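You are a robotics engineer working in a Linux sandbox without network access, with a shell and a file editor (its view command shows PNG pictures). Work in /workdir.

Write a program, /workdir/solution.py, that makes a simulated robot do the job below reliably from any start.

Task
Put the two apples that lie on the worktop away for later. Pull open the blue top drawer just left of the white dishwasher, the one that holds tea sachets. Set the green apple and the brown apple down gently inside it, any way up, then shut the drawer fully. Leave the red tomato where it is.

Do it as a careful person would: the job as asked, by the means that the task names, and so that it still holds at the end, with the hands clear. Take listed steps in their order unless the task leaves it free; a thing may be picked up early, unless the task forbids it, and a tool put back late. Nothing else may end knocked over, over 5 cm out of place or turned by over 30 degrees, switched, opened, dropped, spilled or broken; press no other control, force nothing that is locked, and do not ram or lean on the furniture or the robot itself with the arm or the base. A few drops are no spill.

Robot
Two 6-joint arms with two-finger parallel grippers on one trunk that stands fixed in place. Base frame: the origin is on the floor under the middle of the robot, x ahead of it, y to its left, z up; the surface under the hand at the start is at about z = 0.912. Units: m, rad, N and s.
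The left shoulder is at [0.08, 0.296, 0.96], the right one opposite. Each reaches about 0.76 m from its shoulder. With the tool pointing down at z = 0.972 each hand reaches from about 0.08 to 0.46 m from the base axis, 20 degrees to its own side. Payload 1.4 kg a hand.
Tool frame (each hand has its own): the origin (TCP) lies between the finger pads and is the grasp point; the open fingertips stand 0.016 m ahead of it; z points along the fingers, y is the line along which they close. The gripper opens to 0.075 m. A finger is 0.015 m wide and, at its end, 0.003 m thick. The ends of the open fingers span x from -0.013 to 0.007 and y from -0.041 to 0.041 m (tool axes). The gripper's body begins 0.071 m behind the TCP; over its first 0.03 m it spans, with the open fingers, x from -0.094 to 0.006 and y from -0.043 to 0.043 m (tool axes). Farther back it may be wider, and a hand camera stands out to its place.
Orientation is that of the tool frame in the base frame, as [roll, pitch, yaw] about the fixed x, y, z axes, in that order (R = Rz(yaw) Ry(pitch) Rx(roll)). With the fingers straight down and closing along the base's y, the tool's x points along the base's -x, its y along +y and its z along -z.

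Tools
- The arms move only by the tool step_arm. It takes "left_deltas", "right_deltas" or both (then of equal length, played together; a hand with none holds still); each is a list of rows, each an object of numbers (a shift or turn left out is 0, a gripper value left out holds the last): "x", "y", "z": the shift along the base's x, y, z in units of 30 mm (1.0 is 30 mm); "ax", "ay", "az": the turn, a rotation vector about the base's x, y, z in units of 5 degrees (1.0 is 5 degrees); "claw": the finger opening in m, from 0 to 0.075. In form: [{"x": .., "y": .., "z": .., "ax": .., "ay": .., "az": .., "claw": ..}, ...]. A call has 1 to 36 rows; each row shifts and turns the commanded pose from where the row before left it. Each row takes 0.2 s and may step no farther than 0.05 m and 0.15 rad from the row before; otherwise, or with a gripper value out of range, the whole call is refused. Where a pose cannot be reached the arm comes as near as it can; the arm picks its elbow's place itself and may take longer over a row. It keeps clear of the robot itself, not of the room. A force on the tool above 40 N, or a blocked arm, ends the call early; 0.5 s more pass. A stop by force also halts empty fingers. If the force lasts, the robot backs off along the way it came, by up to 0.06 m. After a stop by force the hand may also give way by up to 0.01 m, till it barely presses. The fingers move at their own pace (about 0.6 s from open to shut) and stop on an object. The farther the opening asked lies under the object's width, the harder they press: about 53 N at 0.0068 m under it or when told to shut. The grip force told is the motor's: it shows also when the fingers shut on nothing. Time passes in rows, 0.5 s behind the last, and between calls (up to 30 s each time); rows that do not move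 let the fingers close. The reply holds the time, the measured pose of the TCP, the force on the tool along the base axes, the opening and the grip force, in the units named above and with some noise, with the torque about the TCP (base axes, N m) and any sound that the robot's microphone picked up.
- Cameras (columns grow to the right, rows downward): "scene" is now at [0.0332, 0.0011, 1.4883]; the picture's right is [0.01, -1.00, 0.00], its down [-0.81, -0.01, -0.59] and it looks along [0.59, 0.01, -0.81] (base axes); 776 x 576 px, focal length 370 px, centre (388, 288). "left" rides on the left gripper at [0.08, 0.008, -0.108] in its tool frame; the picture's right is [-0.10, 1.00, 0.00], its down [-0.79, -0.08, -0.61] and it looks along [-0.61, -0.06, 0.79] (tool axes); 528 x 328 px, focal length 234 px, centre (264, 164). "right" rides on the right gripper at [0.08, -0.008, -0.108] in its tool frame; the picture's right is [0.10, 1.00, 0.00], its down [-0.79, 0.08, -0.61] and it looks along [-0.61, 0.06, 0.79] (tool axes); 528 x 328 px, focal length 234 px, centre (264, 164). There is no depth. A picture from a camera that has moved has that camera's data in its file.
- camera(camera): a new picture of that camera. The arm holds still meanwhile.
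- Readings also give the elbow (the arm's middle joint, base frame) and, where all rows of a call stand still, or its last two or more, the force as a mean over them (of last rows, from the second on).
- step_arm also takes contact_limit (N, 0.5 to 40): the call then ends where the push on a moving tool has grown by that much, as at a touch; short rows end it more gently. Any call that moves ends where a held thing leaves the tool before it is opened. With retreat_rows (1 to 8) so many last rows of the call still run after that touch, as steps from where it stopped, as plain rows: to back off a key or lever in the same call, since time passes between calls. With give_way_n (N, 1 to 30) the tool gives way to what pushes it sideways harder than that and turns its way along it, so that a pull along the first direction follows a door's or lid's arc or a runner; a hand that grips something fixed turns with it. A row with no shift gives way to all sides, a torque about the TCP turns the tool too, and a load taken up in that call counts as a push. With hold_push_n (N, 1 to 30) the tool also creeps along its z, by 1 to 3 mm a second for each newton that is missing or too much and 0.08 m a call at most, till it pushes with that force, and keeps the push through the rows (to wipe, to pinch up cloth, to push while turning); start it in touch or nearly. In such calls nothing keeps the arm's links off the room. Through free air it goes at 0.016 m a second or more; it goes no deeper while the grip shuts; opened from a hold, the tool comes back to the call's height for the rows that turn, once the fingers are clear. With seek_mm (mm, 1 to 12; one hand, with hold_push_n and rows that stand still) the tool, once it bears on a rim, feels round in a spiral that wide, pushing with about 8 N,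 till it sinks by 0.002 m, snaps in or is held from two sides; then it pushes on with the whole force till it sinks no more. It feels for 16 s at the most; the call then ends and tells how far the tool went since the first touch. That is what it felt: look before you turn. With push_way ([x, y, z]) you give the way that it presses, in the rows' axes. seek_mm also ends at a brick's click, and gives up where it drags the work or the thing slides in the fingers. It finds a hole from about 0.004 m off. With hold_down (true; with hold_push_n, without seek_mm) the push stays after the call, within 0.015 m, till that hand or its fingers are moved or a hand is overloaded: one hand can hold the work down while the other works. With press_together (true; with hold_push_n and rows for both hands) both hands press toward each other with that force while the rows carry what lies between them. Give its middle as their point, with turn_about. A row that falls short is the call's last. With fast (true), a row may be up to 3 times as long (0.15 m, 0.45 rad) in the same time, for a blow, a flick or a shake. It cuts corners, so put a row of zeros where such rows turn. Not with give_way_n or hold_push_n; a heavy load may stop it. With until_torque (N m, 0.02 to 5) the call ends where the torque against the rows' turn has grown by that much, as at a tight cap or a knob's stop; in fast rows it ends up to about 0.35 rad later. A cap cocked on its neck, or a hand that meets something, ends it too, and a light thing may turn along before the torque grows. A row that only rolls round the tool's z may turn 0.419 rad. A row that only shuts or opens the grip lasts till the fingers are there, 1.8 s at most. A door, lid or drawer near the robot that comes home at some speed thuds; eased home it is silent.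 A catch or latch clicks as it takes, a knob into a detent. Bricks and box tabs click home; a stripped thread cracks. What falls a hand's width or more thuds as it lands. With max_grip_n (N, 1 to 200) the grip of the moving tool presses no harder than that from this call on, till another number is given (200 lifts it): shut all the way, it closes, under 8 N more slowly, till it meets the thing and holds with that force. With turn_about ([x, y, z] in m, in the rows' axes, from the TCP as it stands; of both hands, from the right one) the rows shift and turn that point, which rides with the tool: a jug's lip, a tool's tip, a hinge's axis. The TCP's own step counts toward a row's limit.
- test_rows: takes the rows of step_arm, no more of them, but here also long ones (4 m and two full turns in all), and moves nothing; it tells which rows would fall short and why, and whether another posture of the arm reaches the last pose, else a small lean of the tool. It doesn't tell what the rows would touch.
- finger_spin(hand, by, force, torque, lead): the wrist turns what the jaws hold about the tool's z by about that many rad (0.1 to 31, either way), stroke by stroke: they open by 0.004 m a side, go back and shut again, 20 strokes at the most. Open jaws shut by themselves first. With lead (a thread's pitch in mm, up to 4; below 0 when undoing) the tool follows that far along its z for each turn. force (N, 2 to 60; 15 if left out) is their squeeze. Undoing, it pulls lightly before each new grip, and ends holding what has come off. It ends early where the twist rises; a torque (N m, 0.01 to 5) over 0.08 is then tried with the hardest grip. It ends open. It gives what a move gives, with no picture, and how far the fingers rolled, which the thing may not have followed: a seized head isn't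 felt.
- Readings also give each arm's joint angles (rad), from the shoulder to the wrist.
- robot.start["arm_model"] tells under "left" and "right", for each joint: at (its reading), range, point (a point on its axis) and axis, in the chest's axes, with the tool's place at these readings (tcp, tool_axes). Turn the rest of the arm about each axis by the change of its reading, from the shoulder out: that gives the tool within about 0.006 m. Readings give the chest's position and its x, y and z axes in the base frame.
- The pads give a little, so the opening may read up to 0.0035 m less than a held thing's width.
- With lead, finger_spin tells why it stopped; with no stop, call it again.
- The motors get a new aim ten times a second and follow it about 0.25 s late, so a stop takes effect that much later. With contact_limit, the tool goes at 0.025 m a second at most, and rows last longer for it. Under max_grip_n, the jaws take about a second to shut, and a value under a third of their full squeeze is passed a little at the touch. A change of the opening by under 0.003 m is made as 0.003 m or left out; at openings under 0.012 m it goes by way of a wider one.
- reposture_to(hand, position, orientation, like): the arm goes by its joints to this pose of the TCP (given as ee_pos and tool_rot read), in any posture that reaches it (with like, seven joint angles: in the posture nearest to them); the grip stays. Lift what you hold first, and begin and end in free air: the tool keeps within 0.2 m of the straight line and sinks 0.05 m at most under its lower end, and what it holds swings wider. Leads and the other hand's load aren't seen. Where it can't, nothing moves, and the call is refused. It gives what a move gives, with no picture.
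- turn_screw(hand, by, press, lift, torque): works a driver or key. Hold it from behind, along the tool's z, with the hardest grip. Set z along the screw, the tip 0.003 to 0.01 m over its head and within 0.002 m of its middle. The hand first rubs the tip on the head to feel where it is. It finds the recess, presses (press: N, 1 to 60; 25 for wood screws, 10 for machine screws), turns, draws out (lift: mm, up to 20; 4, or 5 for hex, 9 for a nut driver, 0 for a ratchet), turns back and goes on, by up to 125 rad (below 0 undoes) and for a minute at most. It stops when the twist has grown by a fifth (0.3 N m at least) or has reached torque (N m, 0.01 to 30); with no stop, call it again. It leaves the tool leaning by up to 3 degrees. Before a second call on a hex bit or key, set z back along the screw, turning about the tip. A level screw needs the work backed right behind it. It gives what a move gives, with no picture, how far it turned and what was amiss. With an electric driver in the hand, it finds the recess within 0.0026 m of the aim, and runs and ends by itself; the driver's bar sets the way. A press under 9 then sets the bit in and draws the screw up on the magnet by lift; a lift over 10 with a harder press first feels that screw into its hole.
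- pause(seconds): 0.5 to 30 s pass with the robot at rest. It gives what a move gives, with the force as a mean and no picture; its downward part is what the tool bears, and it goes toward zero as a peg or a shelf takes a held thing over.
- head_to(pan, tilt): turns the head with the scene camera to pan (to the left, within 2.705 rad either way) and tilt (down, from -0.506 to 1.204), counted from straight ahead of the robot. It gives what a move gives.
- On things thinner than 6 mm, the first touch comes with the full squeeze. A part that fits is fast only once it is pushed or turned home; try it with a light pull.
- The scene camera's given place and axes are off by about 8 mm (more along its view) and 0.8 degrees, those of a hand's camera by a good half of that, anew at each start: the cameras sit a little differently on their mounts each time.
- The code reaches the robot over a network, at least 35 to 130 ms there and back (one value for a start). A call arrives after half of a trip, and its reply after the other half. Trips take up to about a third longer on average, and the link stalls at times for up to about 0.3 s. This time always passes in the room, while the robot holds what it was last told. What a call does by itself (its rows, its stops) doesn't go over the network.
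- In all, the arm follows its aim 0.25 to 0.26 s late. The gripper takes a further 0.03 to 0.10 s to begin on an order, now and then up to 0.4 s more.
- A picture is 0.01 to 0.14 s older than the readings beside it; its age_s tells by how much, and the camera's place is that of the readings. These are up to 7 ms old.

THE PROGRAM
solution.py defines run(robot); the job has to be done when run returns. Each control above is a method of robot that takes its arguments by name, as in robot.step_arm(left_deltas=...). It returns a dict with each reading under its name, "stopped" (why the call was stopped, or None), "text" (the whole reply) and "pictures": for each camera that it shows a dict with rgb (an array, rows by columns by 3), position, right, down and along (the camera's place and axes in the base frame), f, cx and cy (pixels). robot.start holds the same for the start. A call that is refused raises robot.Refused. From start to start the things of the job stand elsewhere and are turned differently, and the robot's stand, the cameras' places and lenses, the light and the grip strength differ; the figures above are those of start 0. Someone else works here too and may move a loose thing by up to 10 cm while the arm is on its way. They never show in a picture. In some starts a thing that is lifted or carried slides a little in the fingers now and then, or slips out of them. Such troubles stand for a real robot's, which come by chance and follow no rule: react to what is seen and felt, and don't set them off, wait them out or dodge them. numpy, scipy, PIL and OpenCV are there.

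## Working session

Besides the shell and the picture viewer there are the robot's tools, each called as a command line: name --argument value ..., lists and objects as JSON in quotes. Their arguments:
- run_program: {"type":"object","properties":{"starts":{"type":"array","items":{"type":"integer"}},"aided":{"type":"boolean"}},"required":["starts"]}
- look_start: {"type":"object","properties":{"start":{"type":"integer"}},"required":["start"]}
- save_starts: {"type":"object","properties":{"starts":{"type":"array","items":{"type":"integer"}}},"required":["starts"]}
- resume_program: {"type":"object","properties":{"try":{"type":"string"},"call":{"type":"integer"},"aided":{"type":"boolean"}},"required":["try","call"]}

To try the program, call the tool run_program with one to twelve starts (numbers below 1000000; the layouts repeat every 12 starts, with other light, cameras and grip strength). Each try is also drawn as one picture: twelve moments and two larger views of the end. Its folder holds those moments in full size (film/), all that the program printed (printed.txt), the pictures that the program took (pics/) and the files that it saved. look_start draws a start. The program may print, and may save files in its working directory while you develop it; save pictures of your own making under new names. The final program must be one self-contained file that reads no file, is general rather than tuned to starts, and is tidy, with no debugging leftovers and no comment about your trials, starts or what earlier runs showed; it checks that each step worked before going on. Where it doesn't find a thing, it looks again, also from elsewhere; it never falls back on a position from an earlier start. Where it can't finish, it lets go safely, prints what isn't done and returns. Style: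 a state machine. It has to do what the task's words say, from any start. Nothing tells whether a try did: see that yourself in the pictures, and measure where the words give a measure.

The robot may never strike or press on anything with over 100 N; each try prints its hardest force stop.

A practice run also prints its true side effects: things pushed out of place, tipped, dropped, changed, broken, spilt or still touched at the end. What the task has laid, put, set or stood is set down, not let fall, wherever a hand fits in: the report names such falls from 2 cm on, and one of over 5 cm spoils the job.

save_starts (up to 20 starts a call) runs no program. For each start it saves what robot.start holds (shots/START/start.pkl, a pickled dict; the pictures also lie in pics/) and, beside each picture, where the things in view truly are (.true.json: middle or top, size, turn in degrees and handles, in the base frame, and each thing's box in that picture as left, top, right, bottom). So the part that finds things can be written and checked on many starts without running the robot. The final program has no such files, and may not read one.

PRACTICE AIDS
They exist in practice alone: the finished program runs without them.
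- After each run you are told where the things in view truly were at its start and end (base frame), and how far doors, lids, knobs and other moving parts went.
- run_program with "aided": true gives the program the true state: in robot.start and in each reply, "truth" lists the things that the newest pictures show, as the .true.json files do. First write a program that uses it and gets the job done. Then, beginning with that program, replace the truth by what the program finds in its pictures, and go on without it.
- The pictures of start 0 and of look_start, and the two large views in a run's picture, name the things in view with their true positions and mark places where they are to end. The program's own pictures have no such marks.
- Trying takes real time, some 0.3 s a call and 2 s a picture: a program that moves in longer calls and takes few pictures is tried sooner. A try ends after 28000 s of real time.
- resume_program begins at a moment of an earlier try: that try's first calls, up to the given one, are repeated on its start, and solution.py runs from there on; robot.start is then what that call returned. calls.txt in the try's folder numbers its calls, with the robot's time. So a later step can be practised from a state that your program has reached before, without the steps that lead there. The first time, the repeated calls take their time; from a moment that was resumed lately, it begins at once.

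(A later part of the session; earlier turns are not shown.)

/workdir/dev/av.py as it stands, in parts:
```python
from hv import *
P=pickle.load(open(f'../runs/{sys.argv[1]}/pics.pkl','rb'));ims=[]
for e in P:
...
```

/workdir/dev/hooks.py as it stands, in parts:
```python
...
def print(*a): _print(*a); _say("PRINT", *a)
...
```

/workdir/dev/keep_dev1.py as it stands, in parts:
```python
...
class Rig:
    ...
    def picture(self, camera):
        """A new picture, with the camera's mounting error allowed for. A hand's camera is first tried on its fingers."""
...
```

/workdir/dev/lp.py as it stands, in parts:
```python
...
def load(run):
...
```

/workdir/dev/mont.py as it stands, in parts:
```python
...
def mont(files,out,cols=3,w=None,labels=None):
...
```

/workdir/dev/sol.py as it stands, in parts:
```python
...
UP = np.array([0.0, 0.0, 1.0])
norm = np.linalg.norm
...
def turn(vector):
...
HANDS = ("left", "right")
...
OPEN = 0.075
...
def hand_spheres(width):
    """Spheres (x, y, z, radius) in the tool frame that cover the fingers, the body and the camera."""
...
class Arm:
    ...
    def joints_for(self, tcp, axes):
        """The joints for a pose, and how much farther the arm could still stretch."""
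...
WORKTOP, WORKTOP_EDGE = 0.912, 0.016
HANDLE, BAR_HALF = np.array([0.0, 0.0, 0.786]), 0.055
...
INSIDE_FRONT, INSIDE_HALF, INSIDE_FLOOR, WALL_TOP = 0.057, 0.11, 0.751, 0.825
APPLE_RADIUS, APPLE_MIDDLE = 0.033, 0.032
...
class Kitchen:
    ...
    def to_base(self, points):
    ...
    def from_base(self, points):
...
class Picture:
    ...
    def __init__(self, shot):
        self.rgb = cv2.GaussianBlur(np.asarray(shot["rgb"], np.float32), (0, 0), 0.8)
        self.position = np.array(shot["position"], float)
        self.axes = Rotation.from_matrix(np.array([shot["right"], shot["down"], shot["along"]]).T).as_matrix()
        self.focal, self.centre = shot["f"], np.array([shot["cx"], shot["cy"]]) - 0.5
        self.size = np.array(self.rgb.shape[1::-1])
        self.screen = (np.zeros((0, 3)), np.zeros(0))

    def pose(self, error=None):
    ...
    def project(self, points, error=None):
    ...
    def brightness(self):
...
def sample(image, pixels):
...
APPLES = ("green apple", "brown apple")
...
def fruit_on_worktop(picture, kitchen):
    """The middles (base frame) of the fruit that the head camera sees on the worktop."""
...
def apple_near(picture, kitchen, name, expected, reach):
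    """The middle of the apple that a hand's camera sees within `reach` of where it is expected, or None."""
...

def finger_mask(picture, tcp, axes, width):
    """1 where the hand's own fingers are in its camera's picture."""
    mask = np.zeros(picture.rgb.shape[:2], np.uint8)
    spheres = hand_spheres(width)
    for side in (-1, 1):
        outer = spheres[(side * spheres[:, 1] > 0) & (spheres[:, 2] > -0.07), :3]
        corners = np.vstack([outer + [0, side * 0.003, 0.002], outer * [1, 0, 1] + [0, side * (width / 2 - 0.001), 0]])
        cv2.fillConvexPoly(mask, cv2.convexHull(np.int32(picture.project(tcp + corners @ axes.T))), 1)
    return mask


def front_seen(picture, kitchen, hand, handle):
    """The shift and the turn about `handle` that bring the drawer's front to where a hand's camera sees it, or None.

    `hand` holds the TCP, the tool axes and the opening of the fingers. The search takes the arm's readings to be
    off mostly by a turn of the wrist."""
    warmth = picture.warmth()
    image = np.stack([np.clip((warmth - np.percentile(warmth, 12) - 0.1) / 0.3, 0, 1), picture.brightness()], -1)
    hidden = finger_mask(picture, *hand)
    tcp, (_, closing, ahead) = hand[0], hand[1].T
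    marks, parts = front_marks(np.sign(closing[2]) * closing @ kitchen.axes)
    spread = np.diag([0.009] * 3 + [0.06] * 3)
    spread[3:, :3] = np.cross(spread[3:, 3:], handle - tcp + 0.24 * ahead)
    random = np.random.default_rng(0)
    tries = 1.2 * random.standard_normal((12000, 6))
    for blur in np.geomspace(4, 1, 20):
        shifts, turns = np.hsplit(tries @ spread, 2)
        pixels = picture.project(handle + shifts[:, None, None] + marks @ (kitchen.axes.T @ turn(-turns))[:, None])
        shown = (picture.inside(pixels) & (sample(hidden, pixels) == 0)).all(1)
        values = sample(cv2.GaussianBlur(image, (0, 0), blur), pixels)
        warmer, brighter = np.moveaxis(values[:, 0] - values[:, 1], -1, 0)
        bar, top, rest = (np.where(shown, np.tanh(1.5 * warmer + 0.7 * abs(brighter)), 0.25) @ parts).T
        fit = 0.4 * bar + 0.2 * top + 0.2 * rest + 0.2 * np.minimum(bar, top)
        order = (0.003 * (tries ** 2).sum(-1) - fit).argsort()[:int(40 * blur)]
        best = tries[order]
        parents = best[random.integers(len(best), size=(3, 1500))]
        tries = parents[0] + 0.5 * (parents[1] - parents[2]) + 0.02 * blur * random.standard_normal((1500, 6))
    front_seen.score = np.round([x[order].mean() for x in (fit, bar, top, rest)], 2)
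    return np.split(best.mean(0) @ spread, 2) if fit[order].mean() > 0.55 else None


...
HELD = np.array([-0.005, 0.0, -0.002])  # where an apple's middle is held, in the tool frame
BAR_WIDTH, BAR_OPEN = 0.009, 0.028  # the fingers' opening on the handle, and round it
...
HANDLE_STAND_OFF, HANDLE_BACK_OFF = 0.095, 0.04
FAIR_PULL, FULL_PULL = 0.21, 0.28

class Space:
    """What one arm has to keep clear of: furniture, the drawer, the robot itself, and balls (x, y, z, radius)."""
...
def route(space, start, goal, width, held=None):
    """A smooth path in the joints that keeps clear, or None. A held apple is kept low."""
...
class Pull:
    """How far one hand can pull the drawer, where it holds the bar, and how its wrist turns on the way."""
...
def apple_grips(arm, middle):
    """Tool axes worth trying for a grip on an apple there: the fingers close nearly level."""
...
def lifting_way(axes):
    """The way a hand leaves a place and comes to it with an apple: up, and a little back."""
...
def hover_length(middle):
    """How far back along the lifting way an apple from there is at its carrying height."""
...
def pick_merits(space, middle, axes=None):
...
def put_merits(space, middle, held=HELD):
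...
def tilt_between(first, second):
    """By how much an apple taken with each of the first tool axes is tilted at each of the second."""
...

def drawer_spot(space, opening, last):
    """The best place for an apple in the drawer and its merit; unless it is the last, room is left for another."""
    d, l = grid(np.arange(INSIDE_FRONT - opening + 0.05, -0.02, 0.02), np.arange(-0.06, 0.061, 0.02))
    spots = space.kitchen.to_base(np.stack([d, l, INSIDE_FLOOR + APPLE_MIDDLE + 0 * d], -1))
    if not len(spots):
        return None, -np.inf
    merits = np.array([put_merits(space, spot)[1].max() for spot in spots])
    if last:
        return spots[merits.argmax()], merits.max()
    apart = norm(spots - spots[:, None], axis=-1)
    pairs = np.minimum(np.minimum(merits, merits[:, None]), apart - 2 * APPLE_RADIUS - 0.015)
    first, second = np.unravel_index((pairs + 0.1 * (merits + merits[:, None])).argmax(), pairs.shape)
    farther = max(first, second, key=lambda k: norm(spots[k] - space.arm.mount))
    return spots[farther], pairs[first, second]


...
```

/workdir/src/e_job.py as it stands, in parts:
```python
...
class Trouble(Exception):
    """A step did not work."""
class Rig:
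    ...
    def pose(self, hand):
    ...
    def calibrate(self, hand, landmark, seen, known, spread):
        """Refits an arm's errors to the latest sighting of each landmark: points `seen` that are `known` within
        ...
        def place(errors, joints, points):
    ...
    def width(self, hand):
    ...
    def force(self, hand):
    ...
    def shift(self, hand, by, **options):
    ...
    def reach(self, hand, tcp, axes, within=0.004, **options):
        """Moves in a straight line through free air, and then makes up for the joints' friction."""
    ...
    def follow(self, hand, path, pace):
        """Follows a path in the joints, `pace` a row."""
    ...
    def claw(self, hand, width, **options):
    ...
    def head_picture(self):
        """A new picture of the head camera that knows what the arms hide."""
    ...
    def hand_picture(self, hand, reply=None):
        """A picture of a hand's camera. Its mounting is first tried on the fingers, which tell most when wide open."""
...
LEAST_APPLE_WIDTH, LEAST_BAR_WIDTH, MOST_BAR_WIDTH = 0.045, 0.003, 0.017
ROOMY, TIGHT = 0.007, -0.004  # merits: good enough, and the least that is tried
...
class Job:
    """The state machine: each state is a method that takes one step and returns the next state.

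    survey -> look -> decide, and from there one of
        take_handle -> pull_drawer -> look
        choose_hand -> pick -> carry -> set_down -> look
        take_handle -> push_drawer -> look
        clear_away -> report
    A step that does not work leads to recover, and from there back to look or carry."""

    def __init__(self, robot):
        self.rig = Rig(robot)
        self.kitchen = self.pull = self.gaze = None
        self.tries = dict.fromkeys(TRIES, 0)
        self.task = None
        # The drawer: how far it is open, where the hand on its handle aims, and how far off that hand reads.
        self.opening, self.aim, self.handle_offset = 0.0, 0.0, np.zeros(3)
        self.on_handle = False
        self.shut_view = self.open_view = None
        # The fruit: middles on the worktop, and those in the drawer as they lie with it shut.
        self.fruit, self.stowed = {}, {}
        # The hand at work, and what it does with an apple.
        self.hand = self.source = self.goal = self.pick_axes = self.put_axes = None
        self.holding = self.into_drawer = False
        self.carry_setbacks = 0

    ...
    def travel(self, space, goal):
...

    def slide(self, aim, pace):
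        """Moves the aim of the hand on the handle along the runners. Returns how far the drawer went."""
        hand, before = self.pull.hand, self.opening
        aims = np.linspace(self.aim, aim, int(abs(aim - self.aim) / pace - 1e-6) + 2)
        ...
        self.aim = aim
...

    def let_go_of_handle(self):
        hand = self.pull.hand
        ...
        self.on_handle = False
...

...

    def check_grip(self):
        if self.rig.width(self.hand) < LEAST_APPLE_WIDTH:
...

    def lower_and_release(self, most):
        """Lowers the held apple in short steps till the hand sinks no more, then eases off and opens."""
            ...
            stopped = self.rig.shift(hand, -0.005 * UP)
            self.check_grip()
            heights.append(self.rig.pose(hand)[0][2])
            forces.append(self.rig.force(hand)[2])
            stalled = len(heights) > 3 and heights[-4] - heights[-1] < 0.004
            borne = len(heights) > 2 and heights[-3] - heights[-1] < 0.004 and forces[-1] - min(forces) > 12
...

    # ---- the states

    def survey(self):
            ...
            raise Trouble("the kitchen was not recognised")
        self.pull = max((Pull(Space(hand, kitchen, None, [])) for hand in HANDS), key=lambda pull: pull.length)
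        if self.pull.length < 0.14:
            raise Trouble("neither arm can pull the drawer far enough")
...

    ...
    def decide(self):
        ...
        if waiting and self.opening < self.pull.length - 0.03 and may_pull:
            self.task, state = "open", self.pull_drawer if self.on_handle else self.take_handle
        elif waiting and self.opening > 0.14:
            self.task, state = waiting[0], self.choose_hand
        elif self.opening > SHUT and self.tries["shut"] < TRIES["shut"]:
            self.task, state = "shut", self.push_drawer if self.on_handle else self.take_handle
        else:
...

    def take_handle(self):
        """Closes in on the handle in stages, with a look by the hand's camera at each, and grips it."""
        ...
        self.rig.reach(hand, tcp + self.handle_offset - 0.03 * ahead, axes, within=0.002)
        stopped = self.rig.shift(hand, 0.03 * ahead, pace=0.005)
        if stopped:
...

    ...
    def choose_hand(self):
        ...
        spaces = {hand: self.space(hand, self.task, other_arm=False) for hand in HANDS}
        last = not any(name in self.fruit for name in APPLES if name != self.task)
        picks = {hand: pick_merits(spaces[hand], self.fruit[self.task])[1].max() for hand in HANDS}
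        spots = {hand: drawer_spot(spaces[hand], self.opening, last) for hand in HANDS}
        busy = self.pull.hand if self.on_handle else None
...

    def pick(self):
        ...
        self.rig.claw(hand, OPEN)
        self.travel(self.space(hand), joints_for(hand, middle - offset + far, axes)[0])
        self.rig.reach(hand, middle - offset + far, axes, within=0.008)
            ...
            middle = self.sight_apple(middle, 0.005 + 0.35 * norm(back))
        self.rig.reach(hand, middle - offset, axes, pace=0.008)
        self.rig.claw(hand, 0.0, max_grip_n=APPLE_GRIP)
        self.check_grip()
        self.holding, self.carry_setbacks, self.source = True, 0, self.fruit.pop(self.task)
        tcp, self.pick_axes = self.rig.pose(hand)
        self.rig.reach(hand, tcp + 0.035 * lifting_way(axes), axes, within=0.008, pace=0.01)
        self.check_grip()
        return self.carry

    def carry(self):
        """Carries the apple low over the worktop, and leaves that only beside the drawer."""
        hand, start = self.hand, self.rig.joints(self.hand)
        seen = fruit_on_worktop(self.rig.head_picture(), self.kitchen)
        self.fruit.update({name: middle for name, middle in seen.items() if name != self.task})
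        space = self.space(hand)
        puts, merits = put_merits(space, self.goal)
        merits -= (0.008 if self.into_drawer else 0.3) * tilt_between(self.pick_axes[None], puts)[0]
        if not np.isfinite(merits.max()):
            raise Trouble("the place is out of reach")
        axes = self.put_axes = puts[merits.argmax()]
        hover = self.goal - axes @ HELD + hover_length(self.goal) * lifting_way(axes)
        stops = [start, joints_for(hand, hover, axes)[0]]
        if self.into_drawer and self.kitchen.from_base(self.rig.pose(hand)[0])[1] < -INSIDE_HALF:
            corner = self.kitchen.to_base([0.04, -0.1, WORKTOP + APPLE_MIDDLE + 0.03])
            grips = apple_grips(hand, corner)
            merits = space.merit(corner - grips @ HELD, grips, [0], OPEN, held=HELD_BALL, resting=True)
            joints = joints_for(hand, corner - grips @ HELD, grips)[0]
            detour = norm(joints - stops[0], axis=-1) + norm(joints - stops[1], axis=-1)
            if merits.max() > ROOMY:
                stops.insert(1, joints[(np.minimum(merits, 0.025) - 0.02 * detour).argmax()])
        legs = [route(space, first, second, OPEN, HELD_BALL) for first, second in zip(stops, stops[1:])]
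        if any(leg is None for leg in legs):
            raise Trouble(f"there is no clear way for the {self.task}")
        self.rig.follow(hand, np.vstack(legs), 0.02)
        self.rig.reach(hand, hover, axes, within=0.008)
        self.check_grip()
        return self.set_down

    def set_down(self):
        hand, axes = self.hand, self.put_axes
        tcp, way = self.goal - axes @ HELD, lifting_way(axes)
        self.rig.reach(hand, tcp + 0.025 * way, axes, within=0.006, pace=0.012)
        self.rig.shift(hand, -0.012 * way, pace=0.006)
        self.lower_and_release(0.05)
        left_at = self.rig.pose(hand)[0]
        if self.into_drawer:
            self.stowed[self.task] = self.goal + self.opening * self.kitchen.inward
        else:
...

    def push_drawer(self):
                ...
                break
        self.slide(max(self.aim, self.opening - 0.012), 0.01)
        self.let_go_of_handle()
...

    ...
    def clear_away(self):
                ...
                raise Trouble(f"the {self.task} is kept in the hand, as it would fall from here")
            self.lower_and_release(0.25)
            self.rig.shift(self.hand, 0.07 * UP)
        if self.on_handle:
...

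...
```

```bash
cd /workdir; python3 - <<'EOF'
p='/workdir/src/e_job.py';s=open(p).read()
def rep(a,b,n=1):
    global s
    assert s.count(a)==n,(a,s.count(a))
    s=s.replace(a,b)
def between(a,b,new):
    global s
    i=s.index(a);j=s.index(b,i)
    s=s[:i]+new+s[j:]
rep('''        take_handle -> pull_drawer -> look
        choose_hand -> pick -> carry -> set_down -> look
        take_handle -> push_drawer -> look
''','''        find_handle -> take_handle -> pull_drawer -> look
        choose_hand -> pick -> carry -> set_down -> look
        find_handle -> take_handle -> push_drawer -> look
''')
rep('''        self.on_handle = False
        self.shut_view''','''        self.on_handle, self.last_hold = False, None
        self.shut_view''')
rep('''self.pick_axes = self.put_axes = None
''','''self.pick_axes = self.put_axes = self.held = None
''')
between('    def let_go_of_handle(self):','    def check_grip(self):','''    def face_handle(self, back):
        """Brings the hand before the handle, so far back along the fingers."""
        hand = self.pull.hand
        tcp, axes = self.pull.pose(self.opening)
        tcp = tcp + self.handle_offset - back * axes[:, 2]
        self.travel(self.space(hand), self.rig.arms[hand].joints_for(tcp, axes)[0])
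        self.rig.reach(hand, tcp, axes)

    def sight_handle(self, landmark):
        """Corrects the arm by where its camera sees the drawer's front. An arm not yet corrected has to see it."""
        hand, handle = self.pull.hand, self.kitchen.to_base(HANDLE - [self.opening, 0, 0])
        corrected = bool(self.rig.sightings[hand])
        for aside in (0.015, -0.03, 0.015):
            tcp, axes = self.rig.pose(hand)
            seen = front_seen(self.rig.hand_picture(hand), self.kitchen, tcp, axes, handle, 0.5 if corrected else 1.0)
            if seen is not None:
                cross = 0.12 * np.array([UP, -UP, self.kitchen.leftward, -self.kitchen.leftward])
                points = handle + seen[0] + cross @ turn(seen[1]).T
                self.handle_offset = self.rig.calibrate(hand, landmark, points, handle + cross, 0.005).mean(0) - handle
            if seen is not None or corrected:
                return
            self.rig.shift(hand, aside * axes[:, 1])
        raise Trouble("the handle is not seen")

    def let_go_of_handle(self):
        hand = self.pull.hand
        tcp, axes = self.rig.pose(hand)
        if self.rig.width(hand) > LEAST_BAR_WIDTH:
            self.last_hold = self.rig.joints(hand), self.opening
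        self.on_handle = False
        self.rig.claw(hand, BAR_OPEN)
        unhooking = 0.15 * self.pull.side * axes[:, 1]
        self.rig.reach(hand, tcp + HANDLE_BACK_OFF * (unhooking - axes[:, 2]), axes, within=0.008, pace=0.008)

    def sight_apple(self, expected, leeway):
        seen = apple_near(self.rig.hand_picture(self.hand), self.kitchen, self.task, expected, leeway)
        if seen is None:
            raise Trouble(f"the {self.task} is not where it was")
        return seen

    def sight_held_apple(self):
        """Checks the grip, and notes where the apple sits between the fingers."""
        self.check_grip()
        tcp, axes = self.rig.pose(self.hand)
        seen = apple_near(self.rig.hand_picture(self.hand), self.kitchen, self.task, tcp + axes @ self.held, 0.025)
        if seen is not None:
            self.held = (seen - tcp) @ axes * [1, 0, 1]

''')
between('    def lower_and_release(self, most):','    # ---- the states','''    def lower(self, most):
        """Lowers the held apple in short steps till the hand sinks no more. Gives the height of its middle."""
        hand = self.hand
        heights, forces = [self.rig.pose(hand)[0][2]], [self.rig.force(hand)[2]]
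        while heights[0] - heights[-1] < most:
            stopped = self.rig.shift(hand, -0.005 * UP)
            self.check_grip()
            tcp, axes = self.rig.pose(hand)
            heights.append(tcp[2])
            forces.append(self.rig.force(hand)[2])
            stalled = len(heights) > 3 and heights[-4] - heights[-1] < 0.004
            borne = len(heights) > 2 and heights[-3] - heights[-1] < 0.004 and forces[-1] - min(forces) > 12
            if stopped or stalled or borne:
                return tcp[2] + axes[2] @ self.held
        raise Trouble(f"nothing bears the {self.task}")

    def release(self):
        self.rig.shift(self.hand, 0.008 * UP)
        self.rig.claw(self.hand, OPEN)
        self.holding = False

''')
rep('''        self.pull = max((Pull(Space(hand, kitchen, None, [])) for hand in HANDS), key=lambda pull: pull.length)
        if self.pull.length < 0.14:''','''        pulls = [Pull(Space(arm, kitchen, None, [])) for arm in self.rig.arms.values()]
        self.pull = max(pulls, key=lambda pull: pull.length)
        if self.pull.length <= LEAST_PULL:''')
rep('self.pull_drawer if self.on_handle else self.take_handle','self.pull_drawer if self.on_handle else self.find_handle')
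rep('self.push_drawer if self.on_handle else self.take_handle','self.push_drawer if self.on_handle else self.find_handle')
rep('elif waiting and self.opening > 0.14:','elif waiting and self.opening > LEAST_PULL:')
between('    def take_handle(self):','        stopped = self.rig.shift(hand, 0.03 * ahead','''    def find_handle(self):
        """Brings the hand before the handle: back to where it last held it, or else guided by its camera.

        Once the camera has shown the arm's errors, the pull is planned anew."""
        hand = self.hand = self.pull.hand
        self.rig.claw(hand, BAR_OPEN)
        hold, self.last_hold = self.last_hold, None
        if hold is not None and abs(hold[1] - self.opening) < 0.03:
            self.handle_offset = self.rig.arms[hand].pose(hold[0])[0] - self.pull.pose(hold[1])[0]
            self.face_handle(HANDLE_BACK_OFF)
            return self.take_handle
        if self.opening < 0.01:
            self.face_handle(HANDLE_STAND_OFF)
            self.sight_handle("handle from afar")
            pull = Pull(Space(self.rig.arms[hand], self.kitchen, None, []))
            if pull.length > LEAST_PULL:
                self.pull = pull
                self.face_handle(HANDLE_STAND_OFF)
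        self.face_handle(HANDLE_BACK_OFF)
        self.sight_handle("handle")
        return self.take_handle

    def take_handle(self):
        hand = self.pull.hand
        tcp, axes = self.pull.pose(self.opening)
        ahead = axes[:, 2]
        self.rig.reach(hand, tcp + self.handle_offset - 0.03 * ahead, axes, within=0.002)
''')
rep('''        last = not any(name in self.fruit for name in APPLES if name != self.task)
''','')
rep('drawer_spot(spaces[hand], self.opening, last)','drawer_spot(spaces[hand], self.opening, self.last_apple())')
rep('''    def slide(self, aim, pace):''','''    def last_apple(self):
        return not any(name in self.fruit for name in APPLES if name != self.task)

    def slide(self, aim, pace):''')
between('''        self.travel(self.space(hand), joints_for(hand, middle - offset + far''','''        self.rig.reach(hand, middle - offset, axes, pace=0.008)''','''        self.travel(self.space(hand), space.arm.joints_for(middle - offset + far, axes)[0])
        self.rig.reach(hand, middle - offset + far, axes, within=0.008)
        seen = self.sight_apple(middle, 0.045)
        # With the head's view blocked, only the apple's height is known well enough to correct the arm by.
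        fruit = fruit_on_worktop(self.rig.head_picture(), self.kitchen)
        self.fruit.update(fruit)
        if norm(seen - self.fruit[self.task]) > 0.045:
            raise Trouble(f"the {self.task} has been moved")
        landmark, spread = (self.task, self.tries[self.task]), [0.004 if self.task in fruit else 1.0] * 2 + [0.0025]
        middle = self.rig.calibrate(hand, landmark, seen, self.fruit[self.task], spread)
        self.source = np.append(middle[:2], WORKTOP + APPLE_MIDDLE)
        if pick_merits(self.space(hand, self.task), self.source, axes[None])[1][0] < min(merits[best] - 0.008, ROOMY):
            raise Trouble(f"there is no longer room for that grip on the {self.task}")
        for back in nearer:
            self.rig.reach(hand, middle - offset + back, axes, within=0.001 + 0.05 * norm(back))
            seen = self.sight_apple(middle, 0.005 + 0.35 * norm(back))
            middle = self.rig.calibrate(hand, landmark, seen, self.fruit[self.task], spread)
''')
rep('''        self.holding, self.carry_setbacks, self.source = True, 0, self.fruit.pop(self.task)
''','''        del self.fruit[self.task]
        self.holding, self.held, self.carry_setbacks = True, HELD, 0
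''')
between('''        self.check_grip()
        return self.carry

    def carry(self):''','''        if self.into_drawer:
            self.stowed[self.task]''','''        return self.carry

    def carry(self):
        """Carries the apple low over the worktop, and leaves that only beside the drawer."""
        self.sight_held_apple()
        seen = fruit_on_worktop(self.rig.head_picture(), self.kitchen)
        self.fruit.update({name: middle for name, middle in seen.items() if name != self.task})
        hand, held, space = self.hand, self.held, self.space(self.hand)
        if self.into_drawer and put_merits(space, self.goal, held)[1].max() < ROOMY:
            spot, merit = drawer_spot(space, self.opening, self.last_apple(), held)
            self.goal, self.into_drawer = (spot, True) if merit > TIGHT else (self.source, False)
        puts, merits = put_merits(space, self.goal, held)
        merits -= (0.008 if self.into_drawer else 0.3) * tilt_between(self.pick_axes[None], puts)[0]
        if not np.isfinite(merits.max()):
            raise Trouble("the place is out of reach")
        axes = self.put_axes = puts[merits.argmax()]
        hover = self.goal - axes @ held + hover_length(self.goal) * lifting_way(axes)
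        stops = [self.rig.joints(hand), space.arm.joints_for(hover, axes)[0]]
        if self.into_drawer and self.kitchen.from_base(self.rig.pose(hand)[0])[1] < -INSIDE_HALF:
            corner = self.kitchen.to_base([0.04, -0.1, WORKTOP + APPLE_MIDDLE + 0.03])
            grips = apple_grips(space.arm, corner)
            merits = space.merit(corner - grips @ held, grips, [0], OPEN, held=held, resting=True)
            joints = space.arm.joints_for(corner - grips @ held, grips)[0]
            detour = norm(joints - stops[0], axis=-1) + norm(joints - stops[1], axis=-1)
            if merits.max() > ROOMY:
                stops.insert(1, joints[(np.minimum(merits, 0.025) - 0.02 * detour).argmax()])
        legs = [route(space, first, second, OPEN, held) for first, second in zip(stops, stops[1:])]
        if any(leg is None for leg in legs):
            raise Trouble(f"there is no clear way for the {self.task}")
        self.rig.follow(hand, np.vstack(legs), 0.02)
        self.rig.reach(hand, hover, axes, within=0.008)
        return self.set_down

    def set_down(self):
        """Lowers the apple till it rests, and lets go if that is at the height of its place."""
        self.sight_held_apple()
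        hand, axes = self.hand, self.put_axes
        tcp, way = self.goal - axes @ self.held, lifting_way(axes)
        self.rig.reach(hand, tcp + 0.025 * way, axes, within=0.006, pace=0.012)
        self.rig.shift(hand, -0.012 * way, pace=0.006)
        if self.lower(0.05) > self.goal[2] + 0.015 + 0.008 * self.carry_setbacks:
            raise Trouble(f"something holds the {self.task} up above its place")
        self.release()
        left_at = self.rig.pose(hand)[0]
''')
rep('self.slide(max(self.aim, self.opening - 0.012), 0.01)','self.slide(self.opening + 0.002, 0.01)')
rep('''            self.lower_and_release(0.25)
''','''            self.lower(0.25)
            self.release()
''')
open(p,'w').write(s)

p='/workdir/src/d_plan.py';s=open(p).read()
rep('FAIR_PULL, FULL_PULL = 0.21, 0.28','LEAST_PULL, FAIR_PULL, FULL_PULL = 0.14, 0.21, 0.28')
rep('def drawer_spot(space, opening, last):','def drawer_spot(space, opening, last, held=HELD):')
rep('np.array([put_merits(space, spot)[1].max() for spot in spots])','np.array([put_merits(space, spot, held)[1].max() for spot in spots])')
open(p,'w').write(s)

p='/workdir/src/c_things.py';s=open(p).read()
between('def finger_mask(','def front_seen(','')
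between('def front_seen(','    marks, parts = front_marks','''def front_seen(picture, kitchen, tcp, axes, handle, doubt):
    """The shift and the turn about `handle` that bring the drawer's front to where a hand's camera sees it, or None.

    The search takes the hand's pose to be off mostly by a turn of the wrist, by `doubt` times the usual."""
    warmth = picture.warmth()
    image = np.stack([np.clip((warmth - np.percentile(warmth, 12) - 0.1) / 0.3, 0, 1), picture.brightness()], -1)
    _, closing, ahead = axes.T
''')
rep('spread = np.diag([0.009] * 3 + [0.06] * 3)','spread = doubt * np.diag([0.009] * 3 + [0.06] * 3)')
rep('(sample(hidden, pixels) == 0)','(sample(picture.fingers, pixels) == 0)')
open(p,'w').write(s)

p='/workdir/src/b_vision.py';s=open(p).read()
rep('''        self.screen = (np.zeros((0, 3)), np.zeros(0))
''','''        # What the robot hides: spheres that cover its arms, and for a hand's camera a mask of the fingers.
        self.screen, self.fingers = (np.zeros((0, 3)), np.zeros(0)), np.zeros(self.rgb.shape[:2], np.uint8)
''')
s+='''

def finger_mask(picture, tcp, axes, width):
    """1 where the hand's own fingers are in its camera's picture."""
    mask = np.zeros(picture.rgb.shape[:2], np.uint8)
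    spheres = hand_spheres(width)
    for side in (-1, 1):
        outer = spheres[(side * spheres[:, 1] > 0) & (spheres[:, 2] > -0.07), :3]
        corners = np.vstack([outer + [0, side * 0.003, 0.002], outer * [1, 0, 1] + [0, side * (width / 2 - 0.001), 0]])
        cv2.fillConvexPoly(mask, cv2.convexHull(np.int32(picture.project(tcp + corners @ axes.T))), 1)
    return mask
'''
open(p,'w').write(s)
EOF
dev/build.sh; python3 -m pyflakes dev/sol.py 2>/dev/null; cat dev/util.py | head -40; python3 - <<'EOF'
import pickle,glob
for f in sorted(glob.glob('/workdir/runs/*/pics.pkl')):
    P=pickle.load(open(f,'rb'));print(f,len(P),sum('apple' in e['tag'] and e['camera']!='scene' for e in P),list(P[-1].keys())[-3:], len(P[-1]['truth']))
EOF
```

```text
import numpy as np, json, pickle, cv2
from PIL import Image, ImageDraw
from mont import mont
np.set_printoptions(precision=4,suppress=True,linewidth=170)
def loadpic(path):
    j=json.load(open(path[:-4]+'.json'))
    p={k:(np.array(v) if isinstance(v,list) else v) for k,v in j.items()}
    p['rgb']=np.array(Image.open(path).convert('RGB'));return p
def proj(p,X):
    d=X-p['position'];z=d@p['along']
    return np.stack([p['cx']+p['f']*(d@p['right'])/z,p['cy']+p['f']*(d@p['down'])/z],-1),z
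def truth(s):
    t=json.load(open(f'/workdir/shots/{s}/pics/000_scene.true.json'))
    return {x['name']:x for x in t['things']}
def room(s):
    d=truth(s%12)['toaster drawer'];a=-np.array(d['axis']);a/=np.linalg.norm(a)
    R=np.array([a,np.cross([0,0,1],a),[0,0,1]]).T
    o=np.array(d['handles'][0]);o[2]=0
    return o,R
def rect(p,oR,axis,val,ra,rb,res,gamma=1,grid=0.05):
    """axis: fixed coordinate (0 d,1 l,2 z). picture x: ra, picture y: rb (from first to second)"""
    o,R=oR
    a=np.linspace(ra[0],ra[1],int(abs(ra[1]-ra[0])/res)+1);b=np.linspace(rb[0],rb[1],int(abs(rb[1]-rb[0])/res)+1)
    A,B=np.meshgrid(a,b);C=0*A+val
    P=np.stack({0:(C,A,B),1:(A,C,B),2:(B,A,C)}[axis],-1)@R.T+o
    uv,z=proj(p,P);uv[z<0]=-9
    im=cv2.remap(p['rgb'],(uv[...,0]-.5).astype('f'),(uv[...,1]-.5).astype('f'),cv2.INTER_CUBIC)
    im=Image.fromarray((255*(im/255.)**gamma).astype('u1'));d=ImageDraw.Draw(im)
    if grid:
      for v in np.arange(np.ceil(min(ra)/grid),max(ra)/grid)*grid:
        x=abs(v-ra[0])/res;d.text((x-10,12),f'{v:.2f}',fill='yellow')
        for w in np.arange(np.ceil(min(rb)/grid),max(rb)/grid)*grid:
            y=abs(w-rb[0])/res;d.line([x-2,y,x+2,y],fill='magenta');d.line([x,y-2,x,y+2],fill='magenta')
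      for w in np.arange(np.ceil(min(rb)/grid),max(rb)/grid)*grid: d.text((0,abs(w-rb[0])/res-5),f'{w:.2f}',fill='yellow')
    return np.array(im)
/workdir/runs/008_start0/pics.pkl 28 0 ['opening', 'fruit', 'offset'] 7
/workdir/runs/009_start11/pics.pkl 19 0 ['opening', 'fruit', 'offset'] 9
/workdir/runs/009_start2/pics.pkl 35 0 ['opening', 'fruit', 'offset'] 7
/workdir/runs/009_start5/pics.pkl 20 0 ['opening', 'fruit', 'offset'] 16
/workdir/runs/009_start6/pics.pkl 20 0 ['opening', 'fruit', 'offset'] 5
/workdir/runs/012_start1/pics.pkl 19 0 ['opening', 'fruit', 'offset'] 6
/workdir/runs/012_start3/pics.pkl 20 0 ['opening', 'fruit', 'offset'] 2
/workdir/runs/012_start4/pics.pkl 22 0 ['opening', 'fruit', 'offset'] 6
/workdir/runs/012_start7/pics.pkl 17 0 ['opening', 'fruit', 'offset'] 8
/workdir/runs/012_start8/pics.pkl 20 0 ['opening', 'fruit', 'offset'] 5
/workdir/runs/012_start9/pics.pkl 19 0 ['opening', 'fruit', 'offset'] 8
/workdir/runs/014_start1/pics.pkl 4 0 ['opening', 'fruit', 'offset'] 9
/workdir/runs/015_start1/pics.pkl 13 0 ['opening', 'fruit', 'offset'] 0
/workdir/runs/016_start1/pics.pkl 7 0 ['fruit', 'offset', 'errors'] 8
/workdir/runs/016_start10/pics.pkl 8 0 ['fruit', 'offset', 'errors'] 8
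/workdir/runs/016_start6/pics.pkl 8 0 ['fruit', 'offset', 'errors'] 8
/workdir/runs/016_start7/pics.pkl 7 0 ['fruit', 'offset', 'errors'] 8
/workdir/runs/017_start1/pics.pkl 21 6 ['fruit', 'offset', 'errors'] 2
/workdir/runs/017_start10/pics.pkl 30 6 ['fruit', 'offset', 'errors'] 16
/workdir/runs/017_start2/pics.pkl 53 22 ['fruit', 'offset', 'errors'] 8
/workdir/runs/017_start6/pics.pkl 21 6 ['fruit', 'offset', 'errors'] 5
/workdir/runs/017_start7/pics.pkl 21 6 ['fruit', 'offset', 'errors'] 6
```

```bash
cd /workdir/dev; grep -n "apple_near\|calibrate" ../runs/017_start2/log.txt | cut -c1-170 | head -50; cat > av2.py <<'EOF'
from lp import *
P=pickle.load(open(f'../runs/{sys.argv[1]}/pics.pkl','rb'));ims=[]
for e in P:
    if e['camera']=='scene' or 'apple' not in e['tag'] or (len(sys.argv)>2 and str(e['n']) not in sys.argv[2:]): continue
    im=(255*(np.asarray(e['shot']['rgb'])/255)**0.8).astype('u1').copy();cv2.putText(im,str(e['n'])+e['camera'],(5,20),0,0.7,(255,0,255),2)
    ims.append(im)
mont(ims,'m1.png',4,400)
print([t for n,t in P[30]['truth'].items() if 'apple' in n])
EOF
python3 av2.py 017_start2
```

```text
19:    calibrate left [15. -2.  1.] -> [ 2.  1. -1.] [-0.1 -1.4  1.5  1.5  1.7 -1.8] 0.005
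25:    calibrate left [5. 4. 1.] -> [3. 2. 0.] [-0.4 -1.6  2.   1.3  2.1 -2.4] 0.005
62:    apple_near (None, None, '') 0.0s
82:    apple_near (([ 0.1601, -0.202 ,  0.9432]), ([0.004 , 0.0015, 0.0988]), ((1.0), (0.8148148148148148))) 0.1s
85:    calibrate right [ 2.  7. -1.] -> [ 0.  1. -0.] [-0.2 -0.5 -0.   1.3 -0.2 -0.1] [0.004, 0.004, 0.0025]
89:    apple_near (([ 0.1566, -0.2117,  0.9471]), ([-0.0067, -0.0011,  0.0397]), ((1.0), (0.6851851851851852))) 0.1s
96:    apple_near (([ 0.16  , -0.2089,  0.9459]), ([-0.0079, -0.0002,  0.0216]), ((1.0), (0.7777777777777778))) 0.1s
136:    apple_near (([ 0.0785, -0.2896,  0.949 ]), ([ 0.    , -0.0003,  0.1079]), ((0.48162413), (0.6851851851851852))) 0.1s
139:    calibrate left [23. -1.  5.] -> [17. -1.  2.] [-0.1 -2.6  3.2  2.1  1.  -1.8] [0.004, 0.004, 0.0025]
144:    apple_near (([ 0.0667, -0.2895,  0.9621]), ([-0.0181,  0.0019,  0.0338]), ((0.5700769), (0.5272727272727272))) 0.1s
148:    apple_near (([ 0.0799, -0.2916,  0.9653]), ([-0.0117, -0.0015,  0.0325]), ((0.66889703), (0.5636363636363636))) 0.1s
167:    apple_near (([ 0.0742, -0.2898,  0.9474]), ([ 0.0017, -0.0014,  0.1039]), ((0.5563828), (0.5740740740740741))) 0.1s
170:    calibrate left [19. -1.  3.] -> [14. -1.  2.] [ 0.2 -3.5  4.3  2.3  0.1 -1.2] [0.004, 0.004, 0.0025]
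174:    apple_near (([ 0.05  , -0.2841,  0.9499]), ([-0.0047,  0.0069,  0.0233]), ((0.5715097), (0.5636363636363636))) 0.1s
179:    apple_near (([ 0.0226, -0.2846,  0.9586]), ([-0.0097,  0.001 , -0.0095]), ((0.60370874), (0.543859649122807))) 0.1s
198:    apple_near (([ 0.0679, -0.2899,  0.9469]), ([0.0055, 0.0009, 0.0979]), ((0.35553232), (0.6296296296296297))) 0.1s
201:    calibrate left [11. -0.  3.] -> [ 8. -1.  2.] [ 0.4 -4.1  5.   2.4 -0.5 -0.9] [0.004, 0.004, 0.0025]
205:    apple_near (([ 0.0325, -0.2804,  0.9399]), ([0.0077, 0.0095, 0.0137]), ((0.55046606), (0.41818181818181815))) 0.2s
225:    apple_near (([ 0.0876, -0.293 ,  0.9476]), ([ 0.002 , -0.0031,  0.1153]), ((0.35341775), (0.5925925925925926))) 0.1s
228:    calibrate left [21. -4.  4.] -> [18. -4.  3.] [ 0.6 -4.7  5.7  2.6 -1.1 -0.5] [0.004, 0.004, 0.0025]
247:    apple_near (([ 0.0751, -0.2912,  0.9473]), ([ 0.0049, -0.0015,  0.1051]), ((0.37495023), (0.6666666666666666))) 0.1s
250:    calibrate left [20. -2.  3.] -> [18. -2.  3.] [ 0.7 -5.1  6.4  2.6 -1.6 -0.1] [0.004, 0.004, 0.0025]
255:    apple_near (([ 0.0644, -0.2907,  0.9651]), ([-0.0208, -0.0008,  0.0309]), ((0.5771202), (0.5357142857142857))) 0.1s
260:    apple_near (([ 0.0586, -0.2875,  0.9637]), ([-0.0029,  0.003 ,  0.0142]), ((0.6455014), (0.5818181818181818))) 0.1s
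301:    apple_near (([ 0.1445, -0.3692,  0.9395]), ([ 0.0058, -0.0029,  0.1   ]), ((1.0), (0.9180327868852459))) 0.1s
304:    calibrate right [ 2. -7. -4.] -> [ 1. -4. -3.] [-0.1 -0.4 -0.4  1.3  0.2  0.3] [0.004, 0.004, 0.0025]
310:    apple_near (([ 0.1466, -0.3671,  0.942 ]), ([-0.0069, -0.0012,  0.0419]), ((1.0), (0.8771929824561403))) 0.1s
316:    apple_near (([ 0.1459, -0.3673,  0.9437]), ([-0.0048, -0.0002,  0.0178]), ((1.0), (0.9272727272727272))) 0.1s
353:    apple_near (([ 0.0346, -0.3217,  0.9422]), ([0.0086, 0.0066, 0.0735]), ((0.6286006), (0.6037735849056604))) 0.1s
356:    calibrate left [-14.   6.  -2.] -> [-14.   6.  -1.] [ 0.7 -5.2  6.2  3.  -1.6 -0.2] [1.0, 1.0, 0.0025]
361:    apple_near (([ 0.0413, -0.3196,  0.9518]), ([-0.0141,  0.0021,  0.0458]), ((0.5655023), (0.6481481481481481))) 0.1s
366:    apple_near (([ 0.0394, -0.3192,  0.951 ]), ([-0.0029,  0.0007,  0.0178]), ((0.65808517), (0.6111111111111112))) 0.1s
403:    calibrate left [-12.  -9.  -1.] -> [-8. -6. -4.] [ 0.7 -4.7  4.8  4.3 -1.3  0.3] 0.005
[{'name': 'greening apple', 'centre': [0.568, -0.203, 0.94], 'size': [0.065, 0.066, 0.056], 'yaw': 60.0, 'tilt': 0, 'foot_top_z': [0.912, 0.968]}, {'name': 'russet apple', 'centre': [0.573, -0.319, 0.94], 'size': [0.065, 0.066, 0.056], 'yaw': 90.0, 'tilt': 0, 'foot_top_z': [0.912, 0.968]}]
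```

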